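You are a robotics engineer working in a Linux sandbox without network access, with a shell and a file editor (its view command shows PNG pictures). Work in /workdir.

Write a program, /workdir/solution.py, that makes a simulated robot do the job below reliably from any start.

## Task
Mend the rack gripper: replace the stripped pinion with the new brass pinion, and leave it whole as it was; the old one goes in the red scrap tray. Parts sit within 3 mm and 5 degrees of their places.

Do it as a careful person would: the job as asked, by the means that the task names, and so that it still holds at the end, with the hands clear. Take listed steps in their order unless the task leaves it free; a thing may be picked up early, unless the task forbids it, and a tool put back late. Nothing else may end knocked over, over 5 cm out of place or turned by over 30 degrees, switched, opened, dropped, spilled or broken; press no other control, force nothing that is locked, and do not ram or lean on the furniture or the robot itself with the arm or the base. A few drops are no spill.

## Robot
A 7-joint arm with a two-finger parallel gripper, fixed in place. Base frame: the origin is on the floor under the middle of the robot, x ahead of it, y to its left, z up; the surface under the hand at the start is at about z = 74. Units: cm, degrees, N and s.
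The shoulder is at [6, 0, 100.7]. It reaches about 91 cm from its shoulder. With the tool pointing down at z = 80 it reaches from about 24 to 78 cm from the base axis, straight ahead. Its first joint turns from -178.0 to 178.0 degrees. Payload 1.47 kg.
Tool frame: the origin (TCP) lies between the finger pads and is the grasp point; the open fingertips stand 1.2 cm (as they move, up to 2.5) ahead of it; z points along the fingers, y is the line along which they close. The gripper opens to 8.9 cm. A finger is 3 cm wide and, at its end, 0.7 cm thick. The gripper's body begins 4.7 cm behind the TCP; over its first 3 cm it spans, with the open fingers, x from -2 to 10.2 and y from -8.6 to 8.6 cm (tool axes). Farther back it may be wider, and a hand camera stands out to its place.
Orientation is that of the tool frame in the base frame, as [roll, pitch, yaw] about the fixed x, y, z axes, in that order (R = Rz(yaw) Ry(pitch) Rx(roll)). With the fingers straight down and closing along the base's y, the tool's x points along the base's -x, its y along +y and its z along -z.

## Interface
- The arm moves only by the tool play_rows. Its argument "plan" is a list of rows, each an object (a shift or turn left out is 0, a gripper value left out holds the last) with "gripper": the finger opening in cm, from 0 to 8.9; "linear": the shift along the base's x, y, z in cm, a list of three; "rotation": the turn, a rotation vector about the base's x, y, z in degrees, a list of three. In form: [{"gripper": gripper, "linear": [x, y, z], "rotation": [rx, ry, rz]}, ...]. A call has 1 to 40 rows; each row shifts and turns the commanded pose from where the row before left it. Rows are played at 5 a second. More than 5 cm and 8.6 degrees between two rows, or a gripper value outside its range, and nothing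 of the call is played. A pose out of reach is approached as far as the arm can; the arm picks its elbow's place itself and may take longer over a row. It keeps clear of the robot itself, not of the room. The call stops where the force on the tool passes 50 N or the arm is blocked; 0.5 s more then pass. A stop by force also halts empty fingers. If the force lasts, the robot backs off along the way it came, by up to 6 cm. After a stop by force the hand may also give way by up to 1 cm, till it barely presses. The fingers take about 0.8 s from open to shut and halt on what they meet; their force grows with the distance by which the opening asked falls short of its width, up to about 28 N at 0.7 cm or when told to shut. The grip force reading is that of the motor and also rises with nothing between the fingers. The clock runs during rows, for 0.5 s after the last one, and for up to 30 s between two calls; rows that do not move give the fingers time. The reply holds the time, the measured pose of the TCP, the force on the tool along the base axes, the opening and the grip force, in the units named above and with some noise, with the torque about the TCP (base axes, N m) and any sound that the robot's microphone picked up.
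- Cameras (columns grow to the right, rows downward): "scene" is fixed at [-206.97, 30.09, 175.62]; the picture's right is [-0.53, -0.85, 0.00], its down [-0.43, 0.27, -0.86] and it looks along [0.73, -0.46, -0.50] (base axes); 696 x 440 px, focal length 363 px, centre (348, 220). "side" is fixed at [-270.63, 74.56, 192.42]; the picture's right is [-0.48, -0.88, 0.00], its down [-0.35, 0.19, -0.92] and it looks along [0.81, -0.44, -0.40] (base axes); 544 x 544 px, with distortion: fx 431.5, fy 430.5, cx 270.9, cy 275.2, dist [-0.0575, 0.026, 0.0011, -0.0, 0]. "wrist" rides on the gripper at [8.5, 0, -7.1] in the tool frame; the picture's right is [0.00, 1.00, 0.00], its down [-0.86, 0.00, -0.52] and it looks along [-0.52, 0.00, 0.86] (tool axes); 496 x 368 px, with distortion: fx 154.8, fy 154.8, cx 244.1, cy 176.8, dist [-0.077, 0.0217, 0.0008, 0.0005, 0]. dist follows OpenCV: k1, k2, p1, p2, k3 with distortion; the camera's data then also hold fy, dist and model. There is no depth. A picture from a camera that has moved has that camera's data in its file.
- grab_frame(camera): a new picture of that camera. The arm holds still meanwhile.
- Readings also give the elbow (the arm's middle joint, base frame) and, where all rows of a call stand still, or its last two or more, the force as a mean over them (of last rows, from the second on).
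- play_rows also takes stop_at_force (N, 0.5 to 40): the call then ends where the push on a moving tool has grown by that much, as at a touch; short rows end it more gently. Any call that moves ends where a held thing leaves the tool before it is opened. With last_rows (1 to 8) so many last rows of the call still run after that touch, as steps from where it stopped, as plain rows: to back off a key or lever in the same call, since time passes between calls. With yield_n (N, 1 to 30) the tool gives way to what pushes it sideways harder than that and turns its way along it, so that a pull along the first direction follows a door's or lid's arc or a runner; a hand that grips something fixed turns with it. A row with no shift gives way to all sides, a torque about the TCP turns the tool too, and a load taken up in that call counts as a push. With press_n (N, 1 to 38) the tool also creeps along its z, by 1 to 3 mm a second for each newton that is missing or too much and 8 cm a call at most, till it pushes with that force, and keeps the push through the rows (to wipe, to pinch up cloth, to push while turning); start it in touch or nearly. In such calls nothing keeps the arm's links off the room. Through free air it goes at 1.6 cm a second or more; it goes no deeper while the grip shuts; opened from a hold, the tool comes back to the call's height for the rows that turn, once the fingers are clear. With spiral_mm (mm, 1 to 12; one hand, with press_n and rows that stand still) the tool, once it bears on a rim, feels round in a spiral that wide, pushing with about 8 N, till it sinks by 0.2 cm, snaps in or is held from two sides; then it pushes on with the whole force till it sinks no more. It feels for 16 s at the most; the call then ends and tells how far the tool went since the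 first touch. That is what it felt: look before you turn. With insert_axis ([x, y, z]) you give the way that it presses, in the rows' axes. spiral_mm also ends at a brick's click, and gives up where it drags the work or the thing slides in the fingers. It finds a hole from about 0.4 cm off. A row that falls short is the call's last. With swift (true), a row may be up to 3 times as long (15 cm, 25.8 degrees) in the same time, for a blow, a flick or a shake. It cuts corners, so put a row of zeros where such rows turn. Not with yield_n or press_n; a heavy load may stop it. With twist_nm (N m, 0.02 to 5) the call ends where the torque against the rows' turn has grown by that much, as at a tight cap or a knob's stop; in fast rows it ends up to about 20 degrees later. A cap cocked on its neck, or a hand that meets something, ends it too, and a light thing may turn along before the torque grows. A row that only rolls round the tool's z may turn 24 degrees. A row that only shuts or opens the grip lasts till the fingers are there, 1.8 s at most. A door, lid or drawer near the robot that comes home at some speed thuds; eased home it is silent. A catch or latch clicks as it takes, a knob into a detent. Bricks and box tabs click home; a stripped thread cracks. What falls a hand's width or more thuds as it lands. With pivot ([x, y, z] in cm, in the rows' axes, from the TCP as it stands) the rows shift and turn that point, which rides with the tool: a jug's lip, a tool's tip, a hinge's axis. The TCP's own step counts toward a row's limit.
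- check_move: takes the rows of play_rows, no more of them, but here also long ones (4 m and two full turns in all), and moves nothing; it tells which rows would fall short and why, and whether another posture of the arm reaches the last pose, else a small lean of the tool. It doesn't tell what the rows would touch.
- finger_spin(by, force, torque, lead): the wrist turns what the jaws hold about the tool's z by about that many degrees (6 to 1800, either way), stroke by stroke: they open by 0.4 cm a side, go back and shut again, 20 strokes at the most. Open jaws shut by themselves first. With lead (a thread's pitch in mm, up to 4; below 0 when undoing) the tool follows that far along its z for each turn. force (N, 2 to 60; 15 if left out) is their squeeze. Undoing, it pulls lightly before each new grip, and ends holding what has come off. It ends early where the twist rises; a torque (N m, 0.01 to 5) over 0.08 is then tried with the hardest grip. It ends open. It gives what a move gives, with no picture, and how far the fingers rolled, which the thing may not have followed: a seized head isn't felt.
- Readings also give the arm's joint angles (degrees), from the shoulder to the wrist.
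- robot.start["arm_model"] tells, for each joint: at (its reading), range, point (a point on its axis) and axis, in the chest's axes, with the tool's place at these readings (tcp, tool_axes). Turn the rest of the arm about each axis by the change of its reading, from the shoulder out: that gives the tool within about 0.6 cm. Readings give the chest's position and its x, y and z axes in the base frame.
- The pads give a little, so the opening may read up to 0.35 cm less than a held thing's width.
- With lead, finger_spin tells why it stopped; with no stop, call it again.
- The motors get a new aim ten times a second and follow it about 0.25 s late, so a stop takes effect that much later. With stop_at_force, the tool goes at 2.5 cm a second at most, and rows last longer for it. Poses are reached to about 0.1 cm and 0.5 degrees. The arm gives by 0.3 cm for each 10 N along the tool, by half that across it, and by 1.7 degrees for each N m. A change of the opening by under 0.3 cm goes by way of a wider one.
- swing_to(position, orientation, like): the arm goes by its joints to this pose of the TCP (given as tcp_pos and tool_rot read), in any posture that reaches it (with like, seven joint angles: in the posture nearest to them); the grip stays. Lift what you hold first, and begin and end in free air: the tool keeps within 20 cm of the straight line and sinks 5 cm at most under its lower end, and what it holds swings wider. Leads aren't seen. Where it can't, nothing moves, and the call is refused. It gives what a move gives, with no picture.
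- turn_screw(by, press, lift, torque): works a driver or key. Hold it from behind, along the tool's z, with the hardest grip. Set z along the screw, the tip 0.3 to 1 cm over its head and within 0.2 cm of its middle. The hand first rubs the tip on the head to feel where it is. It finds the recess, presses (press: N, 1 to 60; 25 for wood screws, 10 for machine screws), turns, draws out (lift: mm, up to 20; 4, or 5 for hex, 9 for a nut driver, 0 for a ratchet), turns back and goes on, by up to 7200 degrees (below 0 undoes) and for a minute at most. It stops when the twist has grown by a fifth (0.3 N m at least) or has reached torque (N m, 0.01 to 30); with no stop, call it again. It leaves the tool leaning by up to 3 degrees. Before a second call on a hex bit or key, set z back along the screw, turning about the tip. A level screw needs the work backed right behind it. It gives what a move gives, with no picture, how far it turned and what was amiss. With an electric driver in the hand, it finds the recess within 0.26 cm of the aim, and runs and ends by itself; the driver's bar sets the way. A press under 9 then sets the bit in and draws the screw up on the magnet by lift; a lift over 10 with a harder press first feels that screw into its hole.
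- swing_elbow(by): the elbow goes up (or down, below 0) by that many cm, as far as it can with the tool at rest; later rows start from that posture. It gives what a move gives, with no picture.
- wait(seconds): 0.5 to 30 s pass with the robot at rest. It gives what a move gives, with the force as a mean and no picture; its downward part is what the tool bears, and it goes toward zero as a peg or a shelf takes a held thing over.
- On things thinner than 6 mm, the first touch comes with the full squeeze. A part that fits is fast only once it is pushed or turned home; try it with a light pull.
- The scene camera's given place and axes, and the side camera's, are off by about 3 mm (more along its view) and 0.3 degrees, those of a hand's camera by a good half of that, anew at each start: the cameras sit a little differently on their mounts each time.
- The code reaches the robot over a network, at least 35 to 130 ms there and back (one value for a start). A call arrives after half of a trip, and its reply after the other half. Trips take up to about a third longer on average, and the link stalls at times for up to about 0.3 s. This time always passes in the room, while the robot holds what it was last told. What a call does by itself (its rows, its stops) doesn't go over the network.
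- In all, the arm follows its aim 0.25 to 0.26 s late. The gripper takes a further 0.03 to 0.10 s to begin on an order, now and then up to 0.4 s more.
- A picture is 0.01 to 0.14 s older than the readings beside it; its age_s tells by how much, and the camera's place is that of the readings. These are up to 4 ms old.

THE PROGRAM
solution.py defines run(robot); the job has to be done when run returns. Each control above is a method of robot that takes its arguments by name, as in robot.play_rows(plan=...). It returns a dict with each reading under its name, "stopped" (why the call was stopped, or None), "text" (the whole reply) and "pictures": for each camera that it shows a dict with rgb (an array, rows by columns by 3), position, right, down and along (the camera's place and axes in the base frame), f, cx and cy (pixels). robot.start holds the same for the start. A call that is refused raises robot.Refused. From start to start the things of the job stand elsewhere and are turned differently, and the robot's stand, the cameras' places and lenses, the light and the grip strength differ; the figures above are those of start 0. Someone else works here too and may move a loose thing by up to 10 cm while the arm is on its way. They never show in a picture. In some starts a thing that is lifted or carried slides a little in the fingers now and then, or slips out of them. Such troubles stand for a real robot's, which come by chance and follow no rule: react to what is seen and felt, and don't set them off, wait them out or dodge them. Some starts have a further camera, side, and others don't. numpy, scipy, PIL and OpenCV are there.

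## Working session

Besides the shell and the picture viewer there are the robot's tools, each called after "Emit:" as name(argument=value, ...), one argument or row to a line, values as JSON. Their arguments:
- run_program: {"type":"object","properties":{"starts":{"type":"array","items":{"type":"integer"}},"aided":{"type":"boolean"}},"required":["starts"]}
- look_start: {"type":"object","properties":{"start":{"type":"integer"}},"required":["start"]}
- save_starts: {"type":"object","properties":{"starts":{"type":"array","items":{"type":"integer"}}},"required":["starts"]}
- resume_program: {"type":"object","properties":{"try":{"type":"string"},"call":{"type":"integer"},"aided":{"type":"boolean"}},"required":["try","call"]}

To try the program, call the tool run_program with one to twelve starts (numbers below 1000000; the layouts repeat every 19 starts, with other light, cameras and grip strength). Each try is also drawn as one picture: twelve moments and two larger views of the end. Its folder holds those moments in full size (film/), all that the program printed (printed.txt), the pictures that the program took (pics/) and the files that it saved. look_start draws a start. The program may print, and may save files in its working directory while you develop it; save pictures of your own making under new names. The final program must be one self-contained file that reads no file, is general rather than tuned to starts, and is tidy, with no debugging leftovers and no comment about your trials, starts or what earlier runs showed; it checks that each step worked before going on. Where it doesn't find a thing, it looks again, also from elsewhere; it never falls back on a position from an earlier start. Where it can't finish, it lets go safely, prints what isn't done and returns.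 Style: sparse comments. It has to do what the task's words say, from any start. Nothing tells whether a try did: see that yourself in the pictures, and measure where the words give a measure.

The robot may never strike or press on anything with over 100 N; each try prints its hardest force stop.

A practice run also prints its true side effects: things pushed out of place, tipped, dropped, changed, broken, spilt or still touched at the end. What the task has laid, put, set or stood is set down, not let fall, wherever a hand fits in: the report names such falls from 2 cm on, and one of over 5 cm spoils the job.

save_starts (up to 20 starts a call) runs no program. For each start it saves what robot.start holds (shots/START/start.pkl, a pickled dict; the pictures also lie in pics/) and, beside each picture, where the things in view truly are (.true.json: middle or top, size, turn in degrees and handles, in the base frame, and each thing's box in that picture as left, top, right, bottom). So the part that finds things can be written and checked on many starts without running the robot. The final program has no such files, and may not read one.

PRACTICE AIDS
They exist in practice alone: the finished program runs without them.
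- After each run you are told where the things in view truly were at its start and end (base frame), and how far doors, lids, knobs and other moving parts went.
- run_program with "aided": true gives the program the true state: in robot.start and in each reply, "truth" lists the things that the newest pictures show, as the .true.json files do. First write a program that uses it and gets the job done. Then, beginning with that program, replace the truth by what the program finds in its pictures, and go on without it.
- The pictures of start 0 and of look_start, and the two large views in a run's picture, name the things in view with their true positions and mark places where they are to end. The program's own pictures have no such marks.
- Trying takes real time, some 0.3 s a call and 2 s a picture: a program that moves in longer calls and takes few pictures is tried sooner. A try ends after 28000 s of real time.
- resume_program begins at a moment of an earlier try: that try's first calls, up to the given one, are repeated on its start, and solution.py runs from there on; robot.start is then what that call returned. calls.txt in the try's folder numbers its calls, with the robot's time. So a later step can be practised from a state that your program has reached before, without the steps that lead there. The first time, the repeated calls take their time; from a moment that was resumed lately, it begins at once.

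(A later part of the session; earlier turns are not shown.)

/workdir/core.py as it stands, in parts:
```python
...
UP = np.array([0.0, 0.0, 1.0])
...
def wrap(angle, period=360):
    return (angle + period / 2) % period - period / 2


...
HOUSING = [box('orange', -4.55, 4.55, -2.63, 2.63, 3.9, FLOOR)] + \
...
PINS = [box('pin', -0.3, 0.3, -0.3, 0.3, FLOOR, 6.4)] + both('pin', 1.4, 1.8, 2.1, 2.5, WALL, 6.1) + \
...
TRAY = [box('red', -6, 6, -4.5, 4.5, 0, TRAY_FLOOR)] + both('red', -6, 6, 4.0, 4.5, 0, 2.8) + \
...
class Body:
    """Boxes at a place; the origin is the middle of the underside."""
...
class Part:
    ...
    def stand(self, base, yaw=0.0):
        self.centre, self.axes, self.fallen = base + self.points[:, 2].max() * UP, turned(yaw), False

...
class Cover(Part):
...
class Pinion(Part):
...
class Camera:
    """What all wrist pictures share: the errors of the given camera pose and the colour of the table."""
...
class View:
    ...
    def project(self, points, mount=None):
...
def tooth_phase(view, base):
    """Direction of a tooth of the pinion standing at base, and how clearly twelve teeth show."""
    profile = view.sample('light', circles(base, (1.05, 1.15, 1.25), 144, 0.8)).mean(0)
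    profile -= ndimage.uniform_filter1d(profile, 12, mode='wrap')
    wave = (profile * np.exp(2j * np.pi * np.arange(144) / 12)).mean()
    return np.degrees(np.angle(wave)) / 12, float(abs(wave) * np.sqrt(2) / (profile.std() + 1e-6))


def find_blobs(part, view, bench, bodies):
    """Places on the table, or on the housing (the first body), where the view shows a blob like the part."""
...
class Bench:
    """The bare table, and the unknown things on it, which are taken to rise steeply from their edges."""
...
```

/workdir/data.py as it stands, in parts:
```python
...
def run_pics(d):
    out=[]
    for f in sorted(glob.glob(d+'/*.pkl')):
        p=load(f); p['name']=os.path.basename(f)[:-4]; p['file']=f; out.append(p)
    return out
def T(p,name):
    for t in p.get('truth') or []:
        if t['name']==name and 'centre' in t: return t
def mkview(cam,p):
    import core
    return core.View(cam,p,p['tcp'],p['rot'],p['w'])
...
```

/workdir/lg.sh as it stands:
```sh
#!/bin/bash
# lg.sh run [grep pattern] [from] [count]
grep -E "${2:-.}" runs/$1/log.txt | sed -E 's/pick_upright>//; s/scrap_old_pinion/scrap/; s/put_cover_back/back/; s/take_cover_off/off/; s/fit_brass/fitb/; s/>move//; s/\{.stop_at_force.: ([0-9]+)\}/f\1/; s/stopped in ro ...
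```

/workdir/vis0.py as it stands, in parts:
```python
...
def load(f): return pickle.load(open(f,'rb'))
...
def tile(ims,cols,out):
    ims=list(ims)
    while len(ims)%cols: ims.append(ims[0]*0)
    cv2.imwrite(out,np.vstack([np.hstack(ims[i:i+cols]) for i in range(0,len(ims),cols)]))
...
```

```bash
cd /workdir && cat src/e_job.py
```

```text
Option = namedtuple('Option', 'liking opening poses')


class Workshop:
    """What is known of the bench, and the ways of getting about it and of finding things on it."""

    def __init__(self, robot):
        self.arm, self.table = Arm(robot), TABLE_ABOUT
        self.housing = self.bench = self.tray = None
        self.cover = Cover('cover', 'dark')
        self.old, self.brass = Pinion('stripped pinion', 'steel'), Pinion('brass pinion', 'brass')

    def bodies(self, but=None):
        parts = [p.body for p in (self.cover, self.old, self.brass)
                 if p.centre is not None and p is not but and p is not self.arm.held]
        return [body for body in (self.housing, self.tray) if body is not None] + parts

    def skin(self, opening):
        points, arm = hand_points(opening), self.arm
        return np.vstack([points, arm.grasp[0] + arm.held.points @ arm.grasp[1].T]) if arm.held else points

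    def swept(self, poses, opening):
        skin = self.skin(opening)
        return np.vstack([place + skin @ tool_axes(heading, tilt).T for place, heading, tilt in poses])

    def clearance(self, points, but=None):
        return min(thing.distance(points).min() for thing in self.bodies(but) + [self.bench])

    def choose(self, options, but=None):
        """The best liked option that also has room for the hand and suits the arm; and that room."""
        best, merit, roll = None, -np.inf, lag(self.arm.aim, self.arm.heading)
        for option in sorted(options, key=lambda o: -o.liking):
            if option.liking <= merit:
                break
            value = option.liking - max(strain(*pose) for pose in option.poses)
            value -= 0.002 * abs(lag(*option.poses[0][:2]) - roll)
            if value > merit:
                room = self.clearance(self.swept(option.poses, option.opening), but)
                value -= np.interp(room, [-5, 0, 0.5, 2], [30, 6, 1, 0])
                if value > merit:
                    best, merit = (option, room), value
        if best is None:
            raise Trouble('there is no pose for the hand')
        return best

    def rise(self):
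        arm = self.arm
        if arm.aim[2] < self.table + HIGH - 4:
            arm.move(at(arm.aim, max(arm.aim[2], self.table + 14)))
            arm.go(at(SHOULDER + min(apart(arm.aim, SHOULDER), 58) * along(azimuth(arm.aim)), self.table + HIGH - 2))

    def travel(self, target, heading, tilt=0.0, opening=None):
        """Rise no more than needed, cross over and stay above the target."""
        arm = self.arm
        if abs(arm.reading['joint angles'][2]) > 70:
            self.rise()
            arm.swing(arm.aim, arm.heading)
        turn = azimuth(target) - lag(target, heading) - arm.heading
        path = [(at(arm.aim + s * (target - arm.aim), 0), arm.heading + s * turn, arm.tilt + s * (tilt - arm.tilt))
                for s in np.linspace(0, 1, 25)]
        points = self.swept(path, max(arm.opening, opening or 0))
        z = max(arm.aim[2], target[2], self.table + 2.6 - points[:, 2].min())
        while z < self.table + HIGH and self.clearance(points + z * UP) < 0.7:
            z += 0.5
        if z > arm.aim[2] + 0.2:
            arm.go(at(arm.aim, z), step=2.0)
        arm.go(at(target, z), heading, tilt, opening=opening, step=2.5 if arm.held else 4.0)

    def view_by(self, options):
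        option = self.choose(options)[0]
        place, heading, tilt = option.poses[0]
        self.travel(place, heading, tilt, None if self.arm.held else option.opening)
        if self.arm.aim[2] > place[2] + 1:
            self.arm.go(place)
        return self.arm.look()

    def view_over(self, place, opening):
        return self.view_by(Option(-0.2 * rise, opening, [(place + 6 * along(heading) + rise * UP, heading, 0)])
                            for heading in self.arm.heading + np.arange(0, 360, 15) for rise in (12, 16))

    def view_aslant(self, place, views):
        """Look at a place from a side that is new and open."""
        options, bodies = [], [self.housing]
        for heading, (back, rise) in product(range(0, 360, 15), ((4, 8), (2, 12), (-2, 16))):
            tcp = place - back * along(heading) + rise * UP
            eye = tcp + tool_axes(heading) @ CAMERA
            blocked = (first_hit(bodies, eye, place + disc(1.5, 0, 0))[1] < 0.9).mean()
            novelty = min(np.linalg.norm(eye - view.eye) for view in views)
            options.append(Option(0.12 * min(novelty, 18) - 0.1 * rise - 4 * blocked, 8.9, [(tcp, heading, 0)]))
        return self.view_by(options)

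    def overview(self, outward, aside):
        """Look down from high up, at a place given relative to the housing as seen from the robot."""
        bearing = azimuth(self.housing.origin)
        eye = self.housing.origin + outward * along(bearing) + aside * along(bearing + 90)
        eye = SHOULDER + np.clip(apart(eye, SHOULDER), 34, 57) * along(azimuth(eye))
        heading = azimuth(eye) - 110
        self.rise()
        self.arm.go(at(eye - tool_axes(heading, -20) @ CAMERA, self.table + HIGH - 2), heading, -20)
        return self.arm.look()

    def overviews(self):
        for outward, aside in ((-7, 0), (-7, 18), (-7, -18), (5, 8), (-20, 0), (-16, 32), (-16, -32)):
            yield self.overview(outward, aside)

    def find_gripper(self):
        """Sweep round until a second view, taken from above it, confirms a sighting."""
        arm, z = self.arm, self.table + HIGH + 2
        start = azimuth(arm.position)
        self.rise()
        for aside in (-20, -55, 15, -90, 50, -125, 85, -35, 0, -70, 35):
            bearing, radius, sighting = np.clip(start + aside, -150, 150), 52, None
            for _ in range(3):
                arm.swing(at(SHOULDER + radius * along(bearing), z), bearing - 110, -20)
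                view = arm.look()
                body = find_housing(view, self.table)
                if body is None:
                    break
                if sighting and apart(body.origin, sighting[0].origin) < 2:
                    self.housing = body
                    return [sighting[1], view]
                sighting = body, view
                bearing, radius = azimuth(body.origin) - 4, np.clip(apart(body.origin, SHOULDER), 40, 58)
        raise Trouble('the rack gripper was not found')

    def survey(self):
        views = self.find_gripper() + [self.overview(-7, 16), self.overview(-7, -16)]
        self.housing = fit(self.housing, views, ('orange', 'dark'), free=(1, 1, 0.5, 5))[0]
        self.table = self.housing.origin[2]
        self.tray = find_tray(views, self.housing.origin, 40, self.table)
        spots = find_pinions(views, self.housing.origin, 35, self.table)
        close = self.measure_housing(views)
        self.bench = Bench(views + close, self.housing.origin, self.table, self.bodies())
        if spots:
            self.brass.stand(at(spots[0], self.table))

    def measure_housing(self, views):
        """Close views from three sides fix the housing's place and the error of the camera's mount."""
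        arm, centre, close = self.arm, self.housing.origin, []
        heading = min((self.housing.yaw, self.housing.yaw + 180), key=lambda h: abs(lag(centre, h) - 150))
        way = -1 if lag(centre, heading) < 180 else 1
        side = min(180, (325 - lag(centre, heading)) if way < 0 else lag(centre, heading) - 35)
        for turn, ahead, tilt, height in ((side, 2, 0, 13), (side, 8, 0, 13), (side / 2, 4, -25, 14),
                                          (0, 8, 0, 13), (0, 1, 0, 12.5)):
            h = heading + way * turn
            arm.go(at(centre + ahead * along(h), self.table + height), h, tilt, opening=8.9)
            close.append(arm.look())
        body, share = fit(Body(CLOSED_HOUSING, centre, heading), views + close, ('orange', 'dark'),
                          free=(1, 1, 0.3, 5), calibrate=True, reaches=(6, 3, 2, 2))
        if share < 0.45:
            raise Trouble('the rack gripper could not be measured')
        self.table = body.origin[2]
        self.housing = Body(HOUSING + PINS, body.origin, body.yaw)
        self.cover.stand(body.origin + WALL * UP, body.yaw)
        return close

    def find_scrap_tray(self):
        for view in self.overviews():
            tray = find_tray([view], self.housing.origin, 40, self.table)
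            if tray is not None:
                self.tray = find_tray([self.view_over(tray.origin, self.arm.opening)], tray.origin, 20, self.table)
                if self.tray is not None:
                    return
        raise Trouble('the scrap tray was not found')

    def locate(self, part):
        """Find out where and how a part lies, from three views of each blob that could be it."""
        def guesses():
            if last is not None:
                yield last
            for view in self.overviews():
                yield from find_blobs(part, view, self.bench, self.bodies())[:2]

        last, part.centre, tried = part.centre, None, []
        for guess in guesses():
            if any(apart(guess, place) < 2.5 for place in tried):
                continue
            views = [self.view_over(guess, 8.9)]
            blobs = [blob for blob in find_blobs(part, views[0], self.bench, self.bodies())
                     if apart(blob, guess) < 12 and all(apart(blob, place) > 2.5 for place in tried)]
            tried += [guess] + blobs[:1]
            if blobs:
                views.append(self.view_aslant(blobs[0], views))
                views.append(self.view_aslant(blobs[0], views))
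                centre, axes, quality = find_pose(part, views, blobs[0], self.table, self.bodies())
                if quality > 0.25:
                    part.centre, part.axes = centre, axes
                    return
        raise Trouble(f'the {part.name} was not found')


class Handling(Workshop):
    """Picking parts up, putting them down and standing them upright."""

    def approach(self, option, rise):
        place, heading, tilt = option.poses[0]
        above = place - rise * tool_axes(heading, tilt)[:, 2]
        self.travel(above, heading, tilt, option.opening)
        self.arm.lower(above)

    def close_on(self, part, place, least, most):
        self.arm.lower(place - 0.3 * self.arm.aim_axes[:, 2])
        self.arm.settle(place)
        self.arm.grip(part, least, most)

    def pull(self, length):
        arm, part = self.arm, self.arm.held
        if arm.shift(-length * arm.aim_axes[:, 2], step=0.2, stop_at_force=22):
            arm.release()
            raise Trouble(f'the {part.name} is stuck')

    def square_grip(self, part, turns=None):
        """The grip from straight above on an upright part, and the room that it has."""
        place = part.base + part.grip_height * UP
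        return self.choose((Option(-0.3 * bool(turn), part.grip_width + SLACK,
                                   [(place + rise * UP, part.yaw + turn, 0) for rise in (0, 1.5, 3)])
                            for turn in turns or range(0, 360, part.symmetry)), part)

    def pick_loose(self, part, right=True):
        """Pick a part up however it lies. Gives the tilt at which to set it down."""
        options = []
        for (heading, flaw, width, point, deepest), tilt in product(part.grips(), (30, 0, -20, -40)):
            goal = part.righting(heading, tilt) if right else tilt
            axes, after, skin = tool_axes(heading, tilt), tool_axes(heading, goal)[2], hand_points(width + SLACK)
            for side, depth in product((0, -0.7, 0.7), np.arange(deepest, -0.1, -0.2)):
                place = point - axes @ [side, 0, tip_reach(width) - depth]
                if place[2] + (skin @ axes[2]).min() < self.table + 0.15:
                    continue
                fall = ((part.centre + part.points @ part.axes.T - place) @ axes @ after).min() - (skin @ after).min()
                liking = 3 * min(depth, 0.6) + 0.5 * depth - flaw - 0.7 * abs(side) - 0.01 * abs(tilt) \
                    + abs(goal - tilt) / 30 - max(fall - 0.2, 0)
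                options.append(Option(liking, min(8.9, width + SLACK),
                                      [(place - back * axes[:, 2], heading, tilt) for back in (0, 1.5, 3)]))
        option, room = self.choose(options, part)
        if room < 0:
            raise Trouble(f'the fingers cannot get at the {part.name}')
        place, heading, tilt = option.poses[0]
        goal = part.righting(heading, tilt) if right else tilt
        self.approach(option, 3)
        self.close_on(part, place, 0.25, option.opening - 0.15)
        self.pull(2.5)
        return goal

    def placing(self, spot, heading, tilt):
        """The pose in which the held part is over a spot and it, or the fingers, just touch there."""
        axes = tool_axes(heading, tilt)
        depth = (self.skin(self.arm.opening) @ axes[2]).min()
        return at(spot - axes @ self.arm.grasp[0], spot[2] - depth), heading, tilt

    def set_down(self, place):
        arm = self.arm
        arm.lower(place + 1.6 * UP)
        if not arm.shift(-2.6 * UP, step=0.15, stop_at_force=4):
            raise Trouble(f'nothing bore the {arm.held.name} where it was to stand')
        arm.release()

    def park(self, tilt=0.0):
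        """Set the held part down on bare table near by; a fallen one with room to turn it over."""
        arm, part, bench = self.arm, self.arm.held, self.bench
        cells, room = bench.cells[::3, ::3].reshape(-1, 3), bench.room[::3, ::3].ravel()
        liking = np.minimum(room, 7) - 0.12 * np.linalg.norm(cells - part.centre, axis=1)
        liking += sum(np.minimum(body.distance(cells + 2 * UP), 8) for body in self.bodies())
        options = []
        for i in np.argsort(-liking)[:150]:
            for heading in azimuth(cells[i]) - np.array([90, 115, 245, 270]) if part.fallen else [arm.heading]:
                place = self.placing(cells[i], heading, tilt)[0]
                poses = [(place + UP, heading, tilt)]
                if part.fallen:
                    poses += [(cells[i] + 4 * UP, heading + turn, 30) for turn in (0, 180)]
                options.append(Option(liking[i], arm.opening + SLACK, poses))
        place, heading, tilt = self.choose(options)[0].poses[0]
        self.travel(place + UP, heading, tilt)
        try:
            self.set_down(place - UP)
        except Trouble:
            if arm.held:
                bench.room[np.linalg.norm(bench.cells - at(place, self.table), axis=-1) < 7] = 0
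            raise

    def stand_up(self, part):
        """Regrip a part until it stands upright on the table, with room for the hand round it."""
        part.fallen = True
        for _ in range(6):
            self.locate(part)
            if part.axes[2, 2] > 0.995 and abs(part.base[2] - self.table) < 0.15 and self.square_grip(part)[1] > 0.6:
                part.fallen = False
                return
            self.park(self.pick_loose(part))
        raise Trouble(f'the {part.name} could not be stood up')

    def pick_upright(self, part, measure):
        """Grip a part squarely. measure(view, reach) updates its place, if it is seen within that reach."""
        arm = self.arm
        if part.fallen or part.centre is None:
            self.stand_up(part)
        for _ in range(3):
            view = self.view_over(part.centre, part.grip_width + SLACK)
            seen = measure(view, 13)
            if not seen or apart(part.centre, view.eye) < 6.5:
                break
        option, room = self.square_grip(part)
        if not seen or room < 0.4:
            part.fallen = True
            raise Trouble(f'the {part.name} does not stand free where it was')
        self.approach(option, 4.8 - part.grip_height + 0.9)
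        if not measure(arm.look(), 0.7):
            raise Trouble(f'the {part.name} has been moved')
        self.close_on(part, part.base + part.grip_height * UP, part.grip_width - 0.3, part.grip_width + 0.3)

    def empty_hand(self):
        if self.arm.held:
            self.arm.held.fallen = True
            self.pull(2.5)
            self.park()


class Job(Handling):
    def __init__(self, robot):
        super().__init__(robot)
        self.seat = None
        self.steps = [('find the rack gripper', self.survey, 3),
                      ('take the cover off', self.take_cover_off, 8),
                      ('put the stripped pinion in the tray', self.scrap_old_pinion, 8),
                      ('fit the brass pinion', self.fit_brass, 10),
                      ('put the cover back', self.put_cover_back, 10)]

    def measure_brass(self, view, reach):
        brass = self.brass
        spots = [spot for spot in find_pinions([view], brass.base, reach + 3, self.table)
                 if apart(spot, brass.base) < reach + 0.3]
        if not spots:
            return False
        if reach < 1:
            top, contrast = find_bore(view, brass.base + PINION_HEIGHT * UP, 0.4)
            if contrast > 0.4:
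                brass.stand(at(top, self.table), brass.yaw)
            return True
        top, contrast = find_bore(view, spots[0] + PINION_HEIGHT * UP)
        base = at(top, self.table) if contrast > 0.1 else spots[0]
        brass.stand(base, tooth_phase(view, base)[0])
        return True

    def measure_cover(self, view, reach):
        cover = self.cover
        guesses = find_covers([view], cover.base, reach, self.table) if reach > 1 else [Body(COVER, cover.base, cover.yaw)]
        fits = [fit(guess, [view], ('dark',), reaches=(5, 3, 2), others=[self.housing]) for guess in guesses]
        body, share = max(fits, key=lambda f: f[1], default=(None, 0))
        if share < 0.5:
            return False
        turn = wrap(body.yaw - cover.yaw, 180)
        if reach < 1 and (apart(body.origin, cover.base) > reach or abs(turn) > 4):
            return False
        cover.stand(body.origin, cover.yaw + turn)
        return True

    def held_cover(self, depth):
        """The gripped cover as the camera sees it, or None; depth is how far its height may be off."""
        guess = Body(COVER, self.cover.base, self.cover.yaw)
        body, share = fit(guess, [self.arm.look()], ('dark',), free=(0.4, 0.4, depth, 1), reaches=(5, 3, 2),
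                          others=[self.housing])
        return body if share > 0.4 else None

    def take_cover_off(self):
        cover = self.cover
        if cover.fallen:
            return self.stand_up(cover)
        option = self.square_grip(cover, [0])[0]
        self.approach(option, 3)
        self.close_on(cover, option.poses[0][0], COVER_WIDTH - 0.3, COVER_WIDTH + 0.3)
        self.seat = self.held_cover(0.01) or Body(COVER, cover.base, cover.yaw)
        self.pull(1.6)
        self.park()

    def in_tray(self, point):
        u, v, height = self.tray.local(point)
        return abs(u) < 5 and abs(v) < 3.5 and height < 3

    def carry_to_tray(self):
        arm = self.arm
        for _ in range(4):
            tray = self.tray
            spots = [tray.world(np.array([u, v, TRAY_FLOOR + 0.8])) for u in (-2.5, 0, 2.5) for v in (-1, 0, 1)]
            options = [Option(-0.2 * apart(spot, tray.origin) + 0.05 * tilt, arm.opening + SLACK,
                              [self.placing(spot + rise * UP, heading, tilt) for rise in (0, 3)])
                       for spot, heading, tilt in product(spots, range(0, 360, 15), (0, -20))]
            option = self.choose(options)[0]
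            above, heading, tilt = option.poses[1]
            self.travel(above, heading, tilt)
            arm.lower(above)
            self.tray = find_tray([arm.look()], tray.origin, 15, self.table)
            if self.tray is None:
                self.find_scrap_tray()
            elif apart(self.tray.origin, tray.origin) < 1 and abs(wrap(self.tray.yaw - tray.yaw, 180)) < 15:
                return self.set_down(option.poses[0][0] - 0.8 * UP)
        raise Trouble('the scrap tray could not be reached')

    def scrap_old_pinion(self):
        old = self.old
        if self.tray is None:
            self.find_scrap_tray()
        if old.fallen:
            self.locate(old)
            self.pick_loose(old, right=False)
        else:
            old.stand(self.housing.origin + FLOOR * UP, self.housing.yaw)
            option = self.square_grip(old, [0])[0]
            self.approach(option, 2.5)
            self.close_on(old, option.poses[0][0], HUB_WIDTH - 0.3, HUB_WIDTH + 0.3)
            self.pull(2.4)
        self.carry_to_tray()
        old.fallen = True
        if not any(map(self.in_tray, find_blobs(old, self.arm.look(), self.bench, self.bodies(old)))):
            self.locate(old)
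            if not self.in_tray(old.centre):
                raise Trouble('the stripped pinion is not in the tray')

    def fit_brass(self):
        arm, brass, shaft = self.arm, self.brass, self.housing.origin + FLOOR * UP
        self.pick_upright(brass, self.measure_brass)
        heading = self.housing.yaw - wrap(brass.yaw - arm.heading, 30) + 0.5
        above = shaft + (brass.grip_height + 2.6) * UP
        self.travel(above, heading)
        arm.lower(above)
        top = brass.base + PINION_HEIGHT * UP
        seen, contrast = find_bore(arm.look(), top, 0.5)
        if abs(arm.opening - HUB_WIDTH) > 0.25 or contrast > 0.4 and apart(seen, top) > 0.45:
            raise Trouble('the brass pinion has shifted in the fingers')
        if contrast > 0.4:
            brass.centre += seen - top
            arm.hold(brass)

        def height():
            return brass.base[2] - shaft[2]

        arm.settle(shaft + 2.3 * UP, brass.base)
        arm.shift(-2.7 * UP, step=0.1, stop_at_force=10)
        if height() > 1.25:
            arm.play([{}] * 5, press_n=8, spiral_mm=4)
        for turn in (-3, 4, -8, 9, -13, 14, 0):
            if not 0.45 < height() < 1.25:
                break
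            arm.shift(0.25 * UP + 0.03 * at(arm.force, 0))
            arm.move(arm.aim, heading + turn, 0)
            arm.shift(-1.4 * UP, step=0.1, stop_at_force=10)
        if height() > 0.45:
            raise Trouble('the brass pinion did not go onto the shaft')
        arm.release()
        brass.stand(shaft)
        shapes = Silhouettes(brass, [arm.look()], brass.centre, [self.housing])
        rise = max(np.arange(-0.4, 2.1, 0.1), key=lambda r: shapes.score(brass.centre + r * UP, brass.axes))
        print('brass rise', rise, shapes.quality(brass.centre + rise * UP, brass.axes))
        if rise > 0.5 or shapes.quality(brass.centre + rise * UP, brass.axes) < 0.1:
            brass.fallen = True
            raise Trouble('the brass pinion is not seated')

    def put_cover_back(self):
        arm, cover, seat = self.arm, self.cover, self.seat
        known = not cover.fallen
        self.pick_upright(cover, self.measure_cover)
        above = seat.origin + (cover.grip_height + 1.6) * UP
        flip = 180 * round((cover.yaw - arm.heading) / 180) if known else 0
        heading = min((seat.yaw - flip, seat.yaw), key=lambda h: strain(above, h, 0) > 2)
        self.travel(above, heading)
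        arm.lower(above)
        seen = self.held_cover(0.15)
        if seen is None or abs(arm.opening - COVER_WIDTH) > 0.25:
            raise Trouble('the cover has shifted in the fingers')
        print('held cover', np.round((seen.origin - cover.base) @ arm.axes, 2), round(wrap(seen.yaw - arm.heading, 180), 1))
        cover.stand(seen.origin, seen.yaw)
        arm.hold(cover)
        arm.snapped = False
        for du, dv in ((0, 0), (.13, 0), (-.13, 0), (0, .13), (0, -.13), (.26, 0), (-.26, 0)):
            arm.settle(seat.world(np.array([du, dv, 1.1])), cover.base, 0.04)
            arm.shift(-2.0 * UP, step=0.1, stop_at_force=20)
            if arm.snapped:
                break
            arm.shift(0.6 * UP, step=0.2)
        else:
            raise Trouble('the cover did not snap home')
        arm.release()
        cover.stand(seat.origin, seat.yaw)
        body, share = fit(seat, [arm.look()], ('dark',), free=(0.05, 0.05, 1, 1), others=[self.housing])
        print('cover rise', body.origin[2] - seat.origin[2], share)
        if not arm.snapped or share < 0.4 or body.origin[2] > seat.origin[2] + 0.35:
            cover.fallen = True
            raise Trouble('the cover is not seated')

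    def work(self):
        while self.steps:
            name, step, tries = self.steps[0]
            for left in reversed(range(tries)):
                try:
                    self.empty_hand()
                    step()
                    break
                except (Trouble, self.arm.robot.Refused) as trouble:
                    print(f'Trying to {name}: {trouble}.')
                    if not left:
                        raise
            self.steps.pop(0)

    def stand_clear(self):
        for action in (self.empty_hand, self.empty_hand, self.rise):
            try:
                action()
            except (Trouble, self.arm.robot.Refused) as trouble:
                print(f'Standing clear: {trouble}.')


def run(robot):
    job = Job(robot)
    try:
        job.work()
        print('Done: the brass pinion is fitted, the cover is back on and the stripped pinion is in the tray.')
    except Exception as trouble:
        print(f'Stopped ({trouble}). Not done: {", ".join(step[0] for step in job.steps)}.')
    job.stand_clear()
```

```bash
cd /workdir && cat data.py vis0.py t6.py | head -120; ls runs | tail -12; ls runs/018_start30; cat runs/018_start30/printed.txt | head -40
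```

```text
from vis0 import *
import glob,os
def dirv(a): return np.array([np.cos(np.radians(a)),np.sin(np.radians(a)),0])
def run_pics(d):
    out=[]
    for f in sorted(glob.glob(d+'/*.pkl')):
        p=load(f); p['name']=os.path.basename(f)[:-4]; p['file']=f; out.append(p)
    return out
def T(p,name):
    for t in p.get('truth') or []:
        if t['name']==name and 'centre' in t: return t
def mkview(cam,p):
    import core
    return core.View(cam,p,p['tcp'],p['rot'],p['w'])
def draw(view,body,colours,others=(),scale=5,half=70,reach=2,centre=None):
    import core
    e=core.outline(body,view,colours,others)
    c=view.project(body.world(np.mean([(b[1]+b[2])/2 for b in body.boxes],0)) if centre is None else centre).round().astype(int)
    x0,y0=c[0]-half,c[1]-half
    im=cv2.warpAffine(view.picture['rgb'][:,:,::-1].copy(),np.float32([[scale,0,-x0*scale],[0,scale,-y0*scale]]),(2*half*scale,2*half*scale),flags=cv2.INTER_CUBIC)
    if len(e[0])>3:
        for q in view.project(body.world(e[1])): cv2.circle(im,tuple(((q-[x0,y0])*scale).round().astype(int).tolist()),2,(0,255,0),-1)
        for q in core.trace(body,view,e,reach)[1]: cv2.circle(im,tuple(((q-[x0,y0])*scale).round().astype(int).tolist()),1,(255,0,255),-1)
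    return im
def panes(part,views,c,R,bodies,sc=3):
    import core
    S=core.Silhouettes(part,views,c,bodies); out=[]
    line=np.arange(-S.HALF,S.HALF+1)*S.STEP; grid=np.stack(np.broadcast_arrays(line,line[:,None],0.0),-1)
    for v,(eye,frame,ev),(m,_) in zip(views,S.panes,S.masks(c,R)):
        rgb=cv2.resize(v.sample(v.rgb,c+grid@frame.T)[:,:,::-1].astype('u1'),None,fx=sc,fy=sc)
        e=cv2.cvtColor(cv2.resize(((ev+1)*127).astype('u1'),None,fx=sc,fy=sc),cv2.COLOR_GRAY2BGR)
        cs=cv2.findContours(cv2.resize(m,None,fx=sc,fy=sc,interpolation=0),cv2.RETR_LIST,cv2.CHAIN_APPROX_NONE)[0]
        cv2.drawContours(e,cs,-1,(0,200,0),1); out+=[rgb,e]
    return out
import numpy as np, cv2, pickle
def load(f): return pickle.load(open(f,'rb'))
def project(pic,P):
    d=np.asarray(P,float)-pic['position']
    z=d@pic['along']; x=d@pic['right']/z; y=d@pic['down']/z
    k1,k2,p1,p2,k3=pic.get('dist',np.zeros(5))
    r2=x*x+y*y; s=1+k1*r2+k2*r2**2+k3*r2**3
    xd=x*s+2*p1*x*y+p2*(r2+2*x*x); yd=y*s+p1*(r2+2*y*y)+2*p2*x*y
    return np.stack([pic['f']*xd+pic['cx'],pic.get('fy',pic['f'])*yd+pic['cy']],-1)
def rect(pic,c,yaw,z,hw,hh,res=0.02,grid=True):
    u=np.array([np.cos(np.radians(yaw)),np.sin(np.radians(yaw)),0]); v=np.array([-u[1],u[0],0])
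    a=np.arange(-hw,hw+1e-6,res); b=np.arange(hh,-hh-1e-6,-res)
    A,B=np.meshgrid(a,b)
    P=np.array([c[0],c[1],z])+A[...,None]*u+B[...,None]*v
    q=project(pic,P).astype(np.float32)
    im=cv2.remap(pic['rgb'][:,:,::-1],q[...,0],q[...,1],cv2.INTER_CUBIC)
    if grid:
        for i in range(-int(hw),int(hw)+1):
            for j in range(-int(hh),int(hh)+1):
                cv2.circle(im,(int(round((i+hw)/res)),int(round((hh-j)/res))),2 if (i or j) else 4,(0,255,0),-1)
    return im
def tile(ims,cols,out):
    ims=list(ims)
    while len(ims)%cols: ims.append(ims[0]*0)
    cv2.imwrite(out,np.vstack([np.hstack(ims[i:i+cols]) for i in range(0,len(ims),cols)]))
from scipy.spatial.transform import Rotation as Rot
def axes(p): return np.stack([p['right'],p['down'],p['along']],1)
def toolpose(pic,start):
    d=load(f'shots/{start%19}/start.pkl'); R0=Rot.from_euler('xyz',d['tool_rot'],degrees=True).as_matrix(); w=d['pictures']['wrist']
    t=R0.T@(w['position']-d['tcp_pos']); M=R0.T@axes(w)
    R=axes(pic)@M.T
    return pic['position']-R@t,R
from data import *
import core,time
from core import *
P=run_pics('runs/015_start30'); cam=Camera(); V=[None]+[mkview(cam,p) for p in P[1:]]
cam.mount=P[-1]['mount']
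H=Body(HOUSING+PINS,[40.88,49.35,74.01],314.9)
print([(i,np.round(V[i].eye,0).tolist()) for i in range(16,30)])
part=Pinion('b','brass')
for idx in ([16,19,20],[16,19],[18,19,22]):
    t=time.time(); c,R,q=find_pose(part,[V[i] for i in idx],np.array([36.5,44,75.]),74.01,[H]); print(c.round(2),R[:,2].round(2),np.degrees(np.arccos(R[2,2])),q,time.time()-t)
print(np.allclose(tool_axes(33,-20),Rotation.from_euler('ZY', [33, 20], degrees=True).as_matrix() @ np.diag([-1.0, 1, -1])))
tile(panes(part,[V[i] for i in (16,19,20,27)],c,R,[H]),4,'tmp/a.png')
014_start29
015_start29
015_start30
015_start31
015_start32
015_start34
015_start36
016_start29
017_start29
018_start29
018_start30
018_start32
00_start.pkl
01__w-survey-find_gripper.pkl
02__w-survey-find_gripper.pkl
03__w-survey-find_gripper.pkl
04__w-survey-find_gripper.pkl
05__w-survey-overview.pkl
06__w-survey-overview.pkl
07__w-survey-measure_housing.pkl
08__w-survey-measure_housing.pkl
09__w-survey-measure_housing.pkl
10__w-survey-measure_housing.pkl
11__w-survey-measure_housing.pkl
12__w-take_cover_off-held_cover.pkl
13__w-scrap_old_pinion-locate-overview.pkl
14__w-scrap_old_pinion-locate-overview.pkl
15__w-scrap_old_pinion-locate-overview.pkl
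16__w-scrap_old_pinion-locate-overview.pkl
17__w-scrap_old_pinion-locate-overview.pkl
18__w-scrap_old_pinion-locate-overview.pkl
19__w-scrap_old_pinion-locate-overview.pkl
calls.txt
film
film.png
log.txt
pics
printed.txt
solution.py
state.pk
Trying to put the stripped pinion in the tray: the stripped pinion slipped out of the fingers.
Trying to put the stripped pinion in the tray: a pose is out of reach.
Trying to put the stripped pinion in the tray: a pose is out of reach.
Trying to put the stripped pinion in the tray: a pose is out of reach.
Trying to put the stripped pinion in the tray: a pose is out of reach.
Trying to put the stripped pinion in the tray: a pose is out of reach.
Trying to put the stripped pinion in the tray: a pose is out of reach.
Trying to put the stripped pinion in the tray: a pose is out of reach.
Stopped (a pose is out of reach). Not done: put the stripped pinion in the tray, fit the brass pinion, put the cover back.
calls 70 pics 20 cpu 15 t 109.3 housing [40.85 49.36 74.05] 315.0 seat [40.89 49.31 79.55]
```

```bash
cd /workdir && ./lg.sh 018_start30 . 28 40
```

```text
27 _w>off>close_on>settle>shift 1  t 43.1 at [40.93,49.28,82.19] [179.9,0.0,135.0] F [0.3,0.6,0.3] w 6.62 J [32,38,28,93,-21,54,-68]   
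28 _w>off>close_on>settle>shift 1  t 43.9 at [40.86,49.34,82.07] [179.9,0.1,135.0] F [0.9,0.7,-0.3] w 6.62 J [32,38,28,93,-21,54,-67]   
29 _w>off>close_on>grip 1  t 45.6 at [40.87,49.34,82.09] [179.9,0.1,135.0] F [0.0,0.3,0.3] w 5.27 J [32,38,28,93,-21,54,-67]   
   PIC 12 _w-off-held_cover [('gear cover',[0.02,0.06,1.79],-45.0,0),('stripped pinion',[0.03,0.06,2.49],-45.0,0)]
31 _w>off>pull>shift 9 f22 t 48.1 at [40.95,49.4,83.63] [179.9,0.1,135.0] F [-0.4,0.0,0.5] w 5.27 J [32,37,29,92,-20,56,-68]  pop 
32 _w>off>park>travel>go 1  t 49.2 at [40.94,49.35,84.05] [179.9,0.1,135.0] F [0.0,-0.3,-0.8] w 5.27 J [32,37,29,92,-20,57,-68]   
33 _w>off>park>travel>go 6  t 51.0 at [37.97,35.52,83.81] [179.9,0.0,135.0] F [-0.6,-0.5,-0.2] w 5.27 J [16,14,33,125,-11,43,-79]   
34 _w>off>park>set_down>lower 12 f5 t 53.9 at [38.03,35.75,78.35] [179.9,0.1,135.0] F [0.3,1.0,0.0] w 5.27 J [19,22,30,126,-18,36,-74]   
35 _w>off>park>set_down>shift 18 f4 t 57.5 at [38.06,35.61,76.61] [179.9,0.1,135.0] F [0.6,-0.1,0.4] w 5.27 J [20,24,28,126,-20,34,-72] STOP15 the force on the tool 
36 _w>off>park>set_down>release 1  t 58.5 at [38.0,35.71,76.62] [179.9,0.1,135.0] F [-0.3,-0.1,0.5] w 6.61 J [20,24,28,126,-20,34,-72]   
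37 _w>off>park>set_down>release>shift 5  t 60.0 at [38.2,35.61,80.61] [179.8,0.0,135.0] F [-0.4,0.2,0.4] w 6.61 J [17,19,31,126,-15,39,-76]   
38 _w>scrap>approach>travel>go 4  t 61.5 at [38.2,35.85,86.73] [179.8,0.1,135.0] F [-0.3,0.5,-0.9] w 6.61 J [15,11,34,123,-9,48,-80]   
39 _w>scrap>approach>travel>go 4  t 62.9 at [40.82,49.45,86.58] [-179.9,0.0,135.0] F [-0.1,0.8,-1.0] w 2.84 J [30,36,31,90,-20,60,-68]   
40 _w>scrap>approach>lower 5 f5 t 64.4 at [40.86,49.59,84.68] [180.0,0.0,135.1] F [-0.2,-0.6,-0.2] w 2.84 J [31,37,30,91,-21,58,-67]   
41 _w>scrap>close_on>lower 5 f5 t 66.0 at [40.87,49.52,82.45] [180.0,0.0,135.0] F [-0.1,-0.1,1.1] w 2.8 J [31,39,30,92,-22,55,-67]   
42 _w>scrap>close_on>settle>shift 1  t 66.8 at [40.77,49.46,82.32] [180.0,0.0,135.0] F [-0.9,0.3,1.8] w 2.8 J [31,39,30,92,-22,55,-67]   
43 _w>scrap>close_on>settle>shift 1  t 67.5 at [40.81,49.43,82.27] [180.0,-0.1,135.0] F [-0.6,1.8,2.4] w 2.8 J [31,39,30,92,-22,55,-67]   
44 _w>scrap>close_on>settle>shift 1  t 68.3 at [40.79,49.32,82.26] [180.0,-0.1,135.0] F [0.8,1.7,2.2] w 2.8 J [31,39,30,93,-22,55,-67]   
45 _w>scrap>close_on>settle>shift 1  t 69.8 at [40.89,49.37,82.12] [180.0,0.0,135.0] F [0.1,-0.8,-0.6] w 2.8 J [31,39,30,92,-22,55,-67]   
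46 _w>scrap>close_on>grip 1  t 70.9 at [40.84,49.42,82.29] [180.0,0.0,135.0] F [-0.4,1.0,2.4] w 1.51 J [31,39,30,92,-22,55,-67]   
47 _w>scrap>pull>shift 12 f22 t 74.1 at [40.83,49.37,84.55] [180.0,0.0,135.0] F [0.4,-0.2,0.0] w 0.02 J [31,37,30,91,-21,58,-67] STOP12 the held thing left th
48 _w>scrap>locate>overview>rise 1  t 75.6 at [40.96,49.34,87.98] [180.0,0.0,135.0] F [0.3,-0.1,-0.4] w 0.02 J [30,34,32,89,-20,62,-68]   
49 _w>scrap>locate>overview>rise>go 5  t 77.2 at [39.29,47.31,104.01] [180.0,0.0,135.0] F [-0.8,0.2,0.2] w 0.02 J [29,24,35,78,-14,82,-72]   
50 _w>scrap>locate>overview>go 3  t 78.5 at [40.02,39.05,104.04] [179.9,-20.0,124.8] F [-0.1,0.2,-0.1] w 0.02 J [8,6,34,102,17,72,-88]   
   PIC 13 _w-scrap-locate-overview []
52 _w>scrap>locate>view_over>travel>go 12  t 81.2 at [59.94,39.97,103.68] [179.8,-11.7,118.7] F [-0.3,-0.5,0.6] w 8.87 J [26,54,25,27,-8,99,-80]   REACH
53 _w>scrap>locate>overview>go 5  t 82.9 at [39.99,38.99,104.14] [-179.8,-19.8,124.2] F [-0.3,-1.4,-1.2] w 8.87 J [9,6,33,101,17,72,-87]   
   PIC 14 _w-scrap-locate-overview []
55 _w>scrap>locate>view_over>travel>go 12  t 85.7 at [59.97,39.27,104.16] [-180.0,-11.6,118.0] F [0.0,-0.6,0.9] w 8.87 J [28,59,22,16,-8,104,-80]   REACH
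56 _w>scrap>locate>overview>go 5  t 88.5 at [40.14,38.78,104.19] [180.0,-19.9,125.0] F [-0.2,-0.5,0.7] w 8.87 J [11,6,30,101,18,72,-89]   
   PIC 15 _w-scrap-locate-overview []
58 _w>scrap>locate>view_over>travel>go 12  t 91.0 at [59.81,39.67,103.91] [-179.8,-11.6,118.8] F [-1.2,-0.3,-0.3] w 8.87 J [28,56,21,22,-6,102,-81]   REACH
59 _w>scrap>locate>overview>go 5  t 93.0 at [39.87,39.36,104.38] [179.7,-20.0,124.9] F [1.3,0.3,0.3] w 8.87 J [14,6,28,101,18,72,-88]   
   PIC 16 _w-scrap-locate-overview []
61 _w>scrap>locate>view_over>travel>go 12  t 95.8 at [59.85,39.83,104.01] [179.9,-11.5,118.4] F [0.3,0.0,-1.1] w 8.87 J [28,55,19,24,-4,100,-81]   REACH
62 _w>scrap>locate>overview>go 5  t 97.6 at [39.68,38.64,103.97] [179.8,-20.0,124.9] F [-0.7,-0.4,-0.4] w 8.87 J [13,4,28,103,19,72,-89]   
   PIC 17 _w-scrap-locate-overview []
64 _w>scrap>locate>view_over>travel>go 12  t 100.2 at [59.87,39.8,103.97] [180.0,-11.8,118.5] F [-0.2,0.7,0.7] w 8.87 J [27,55,20,25,-5,100,-81]   REACH
65 _w>scrap>locate>overview>go 5  t 102.2 at [40.33,39.0,104.25] [179.8,-19.7,124.9] F [0.1,-0.1,-0.1] w 8.87 J [12,6,30,101,17,72,-88]   
   PIC 18 _w-scrap-locate-overview []
```

```bash
cd /workdir && cat > t8.py <<'E'
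from data import *
import core,time,pickle
from core import *
d='runs/018_start30'
P=run_pics(d); cam=Camera(); V=[None]+[mkview(cam,p) for p in P[1:]]
cam.mount=P[-1]['mount']
S=pickle.load(open(d+'/state.pk','rb')); B=Bench.__new__(Bench); B.__dict__.update(S['bench'])
H=Body(HOUSING+PINS,*S['housing']); TR=Body(TRAY,*S['tray'])
cov=Cover('c','dark'); cov.stand(np.array([38.0,35.7,74.05]),135)
old=Pinion('o','steel')
bl=find_blobs(old,V[13],B,[H,TR,cov.body]); print(np.round(bl,1), S['tray'])
im=P[13]['rgb'][:,:,::-1].copy(); im=cv2.resize(im,None,fx=2,fy=2)
for i,b in enumerate(bl): q=V[13].project(b[None])[0]*2; cv2.putText(im,str(i),tuple(q.astype(int).tolist()),0,0.6,(0,0,255),2)
m=cv2.cvtColor(cv2.resize((V[13].maps['steel']*255).astype('u1'),None,fx=2,fy=2),cv2.COLOR_GRAY2BGR)
tile([im,m],2,'tmp/a.png')
E
python3 t8.py
```

```text
[[85.8 46.4 75.1]
 [-0.2 54.9 75.1]
 [30.3 24.4 75.1]
 [19.8 34.4 75.1]
 [54.3 48.4 75.1]
 [85.3 54.4 75.1]
 [85.8 50.4 75.1]
 [76.8 69.4 75.1]] (array([24.31571177, 60.06535434, 73.96685579]), 134.96931745062963)
```

View /workdir/tmp/a.png

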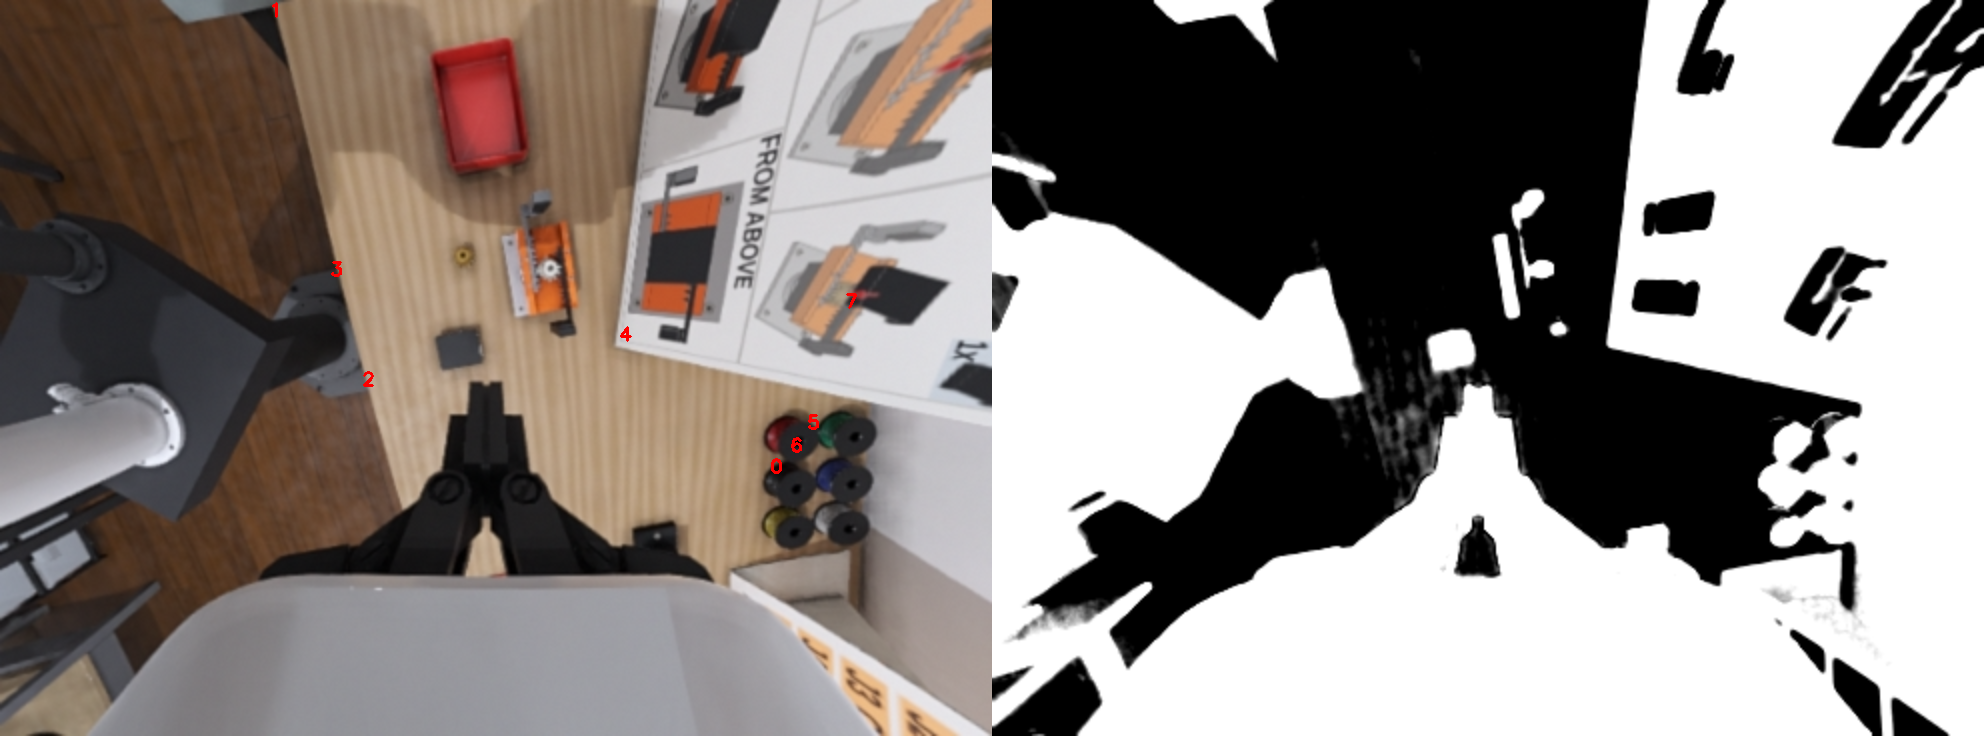

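```bash
cd /workdir && cat > t9.py <<'E'
from data import *
import core,time,pickle
from core import *
ims=[]
for d in sorted(glob.glob('runs/01[2-8]_start*')):
    P=run_pics(d)
    if len(P)<5 or 'w' not in P[-1]: continue
    cam=Camera(); V=[None]+[mkview(cam,p) for p in P[1:]]
    cam.mount=P[-1]['mount']
    for p,v in zip(P[1:],V[1:]):
        t=T(p,'brass pinion')
        if t and 'fit_brass' in p['name'] and 'pick' not in p['name'] and np.linalg.norm(t['centre']-p['tcp'])<8:
            base=np.array(t['centre'])-UP
            ph,q=tooth_phase(v,base)
            print(d[5:],p['name'][:40],'w %.1f'%p['w'],'z %.1f'%base[2],t['yaw'],t['tilt'],'err %.1f q %.2f'%(wrap(ph-t['yaw'],30),q))
            c=v.project(base[None]+UP)[0].round().astype(int)
            ims.append(cv2.resize(p['rgb'][c[1]-30:c[1]+30,c[0]-30:c[0]+30,::-1],None,fx=4,fy=4,interpolation=cv2.INTER_CUBIC))
tile(ims[:24],6,'tmp/a.png')
E
python3 t9.py
```

```text
012_start29 14_fit_brass w 1.5 z 81.1 -43.0 0 err 10.5 q 0.10
015_start34 16_fit_brass w 1.5 z 81.4 30.0 0 err 9.3 q 0.07
015_start34 17_fit_brass w 2.8 z 78.6 30.0 0 err -0.4 q 0.80
015_start36 14_fit_brass w 1.5 z 81.1 106.0 0 err 9.4 q 0.19
015_start36 15_fit_brass w 2.8 z 78.6 106.0 0 err -1.7 q 0.78
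018_start29 15__w-fit_brass w 1.5 z 81.1 -103.0 0 err 11.2 q 0.18
018_start29 16__w-fit_brass w 2.8 z 78.6 -103.0 0 err -1.5 q 0.70
018_start32 15__w-fit_brass w 1.5 z 81.2 -127.0 0 err 13.1 q 0.02
018_start32 16__w-fit_brass w 2.8 z 78.6 -127.0 0 err -1.7 q 0.59
```

View /workdir/tmp/a.png

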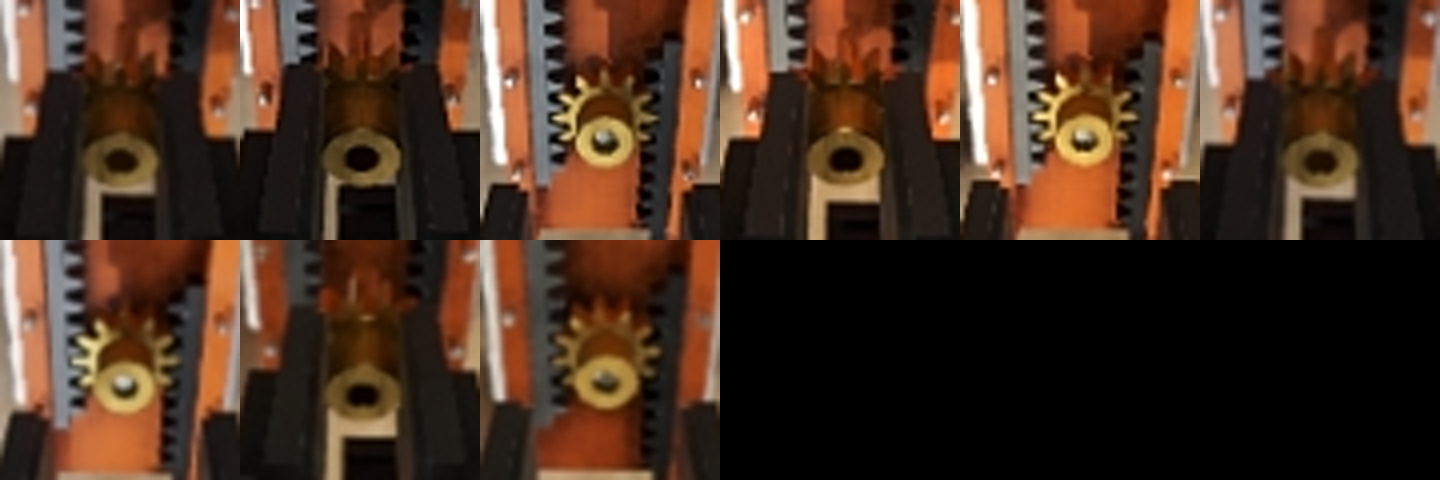

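```bash
cd /workdir && cat > t9.py <<'E'
from data import *
import core,time,pickle
from core import *
for d in sorted(glob.glob('runs/01[2-8]_start*')):
    P=run_pics(d)
    if len(P)<5 or 'w' not in P[-1]: continue
    cam=Camera(); V=[None]+[mkview(cam,p) for p in P[1:]]
    cam.mount=P[-1]['mount']
    for p,v in zip(P[1:],V[1:]):
        t=T(p,'brass pinion')
        if t and 'fit_brass' in p['name'] and 'pick' not in p['name'] and np.linalg.norm(t['centre']-p['tcp'])<8 and p['w']>2:
            base=np.array(t['centre'])-UP
            print(d[5:],' '.join('%.1f:%.1f/%.2f'%(r,wrap(tooth_phase(v,base+r*UP)[0]-t['yaw'],30),tooth_phase(v,base+r*UP)[1]) for r in np.arange(-.8,.9,.2)))
E
python3 t9.py
```

```text
015_start34 -0.8:4.6/0.22 -0.6:12.7/0.19 -0.4:13.4/0.04 -0.2:-0.3/0.46 -0.0:-0.4/0.80 0.2:-0.7/0.55 0.4:-13.0/0.22 0.6:-14.0/0.55 0.8:-12.1/0.22
015_start36 -0.8:5.8/0.20 -0.6:11.6/0.23 -0.4:-5.7/0.03 -0.2:-1.9/0.54 -0.0:-1.7/0.78 0.2:-1.8/0.40 0.4:14.7/0.28 0.6:15.0/0.46 0.8:-11.2/0.20
018_start29 -0.8:0.3/0.32 -0.6:8.1/0.09 -0.4:-14.8/0.17 -0.2:-2.9/0.27 -0.0:-1.5/0.70 0.2:-1.3/0.58 0.4:-13.3/0.11 0.6:-14.3/0.51 0.8:-11.5/0.31
018_start32 -0.8:-2.9/0.28 -0.6:-10.3/0.30 -0.4:-10.2/0.32 -0.2:-3.9/0.35 -0.0:-1.7/0.59 0.2:-1.6/0.33 0.4:-13.4/0.27 0.6:-13.1/0.48 0.8:-12.2/0.21
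```

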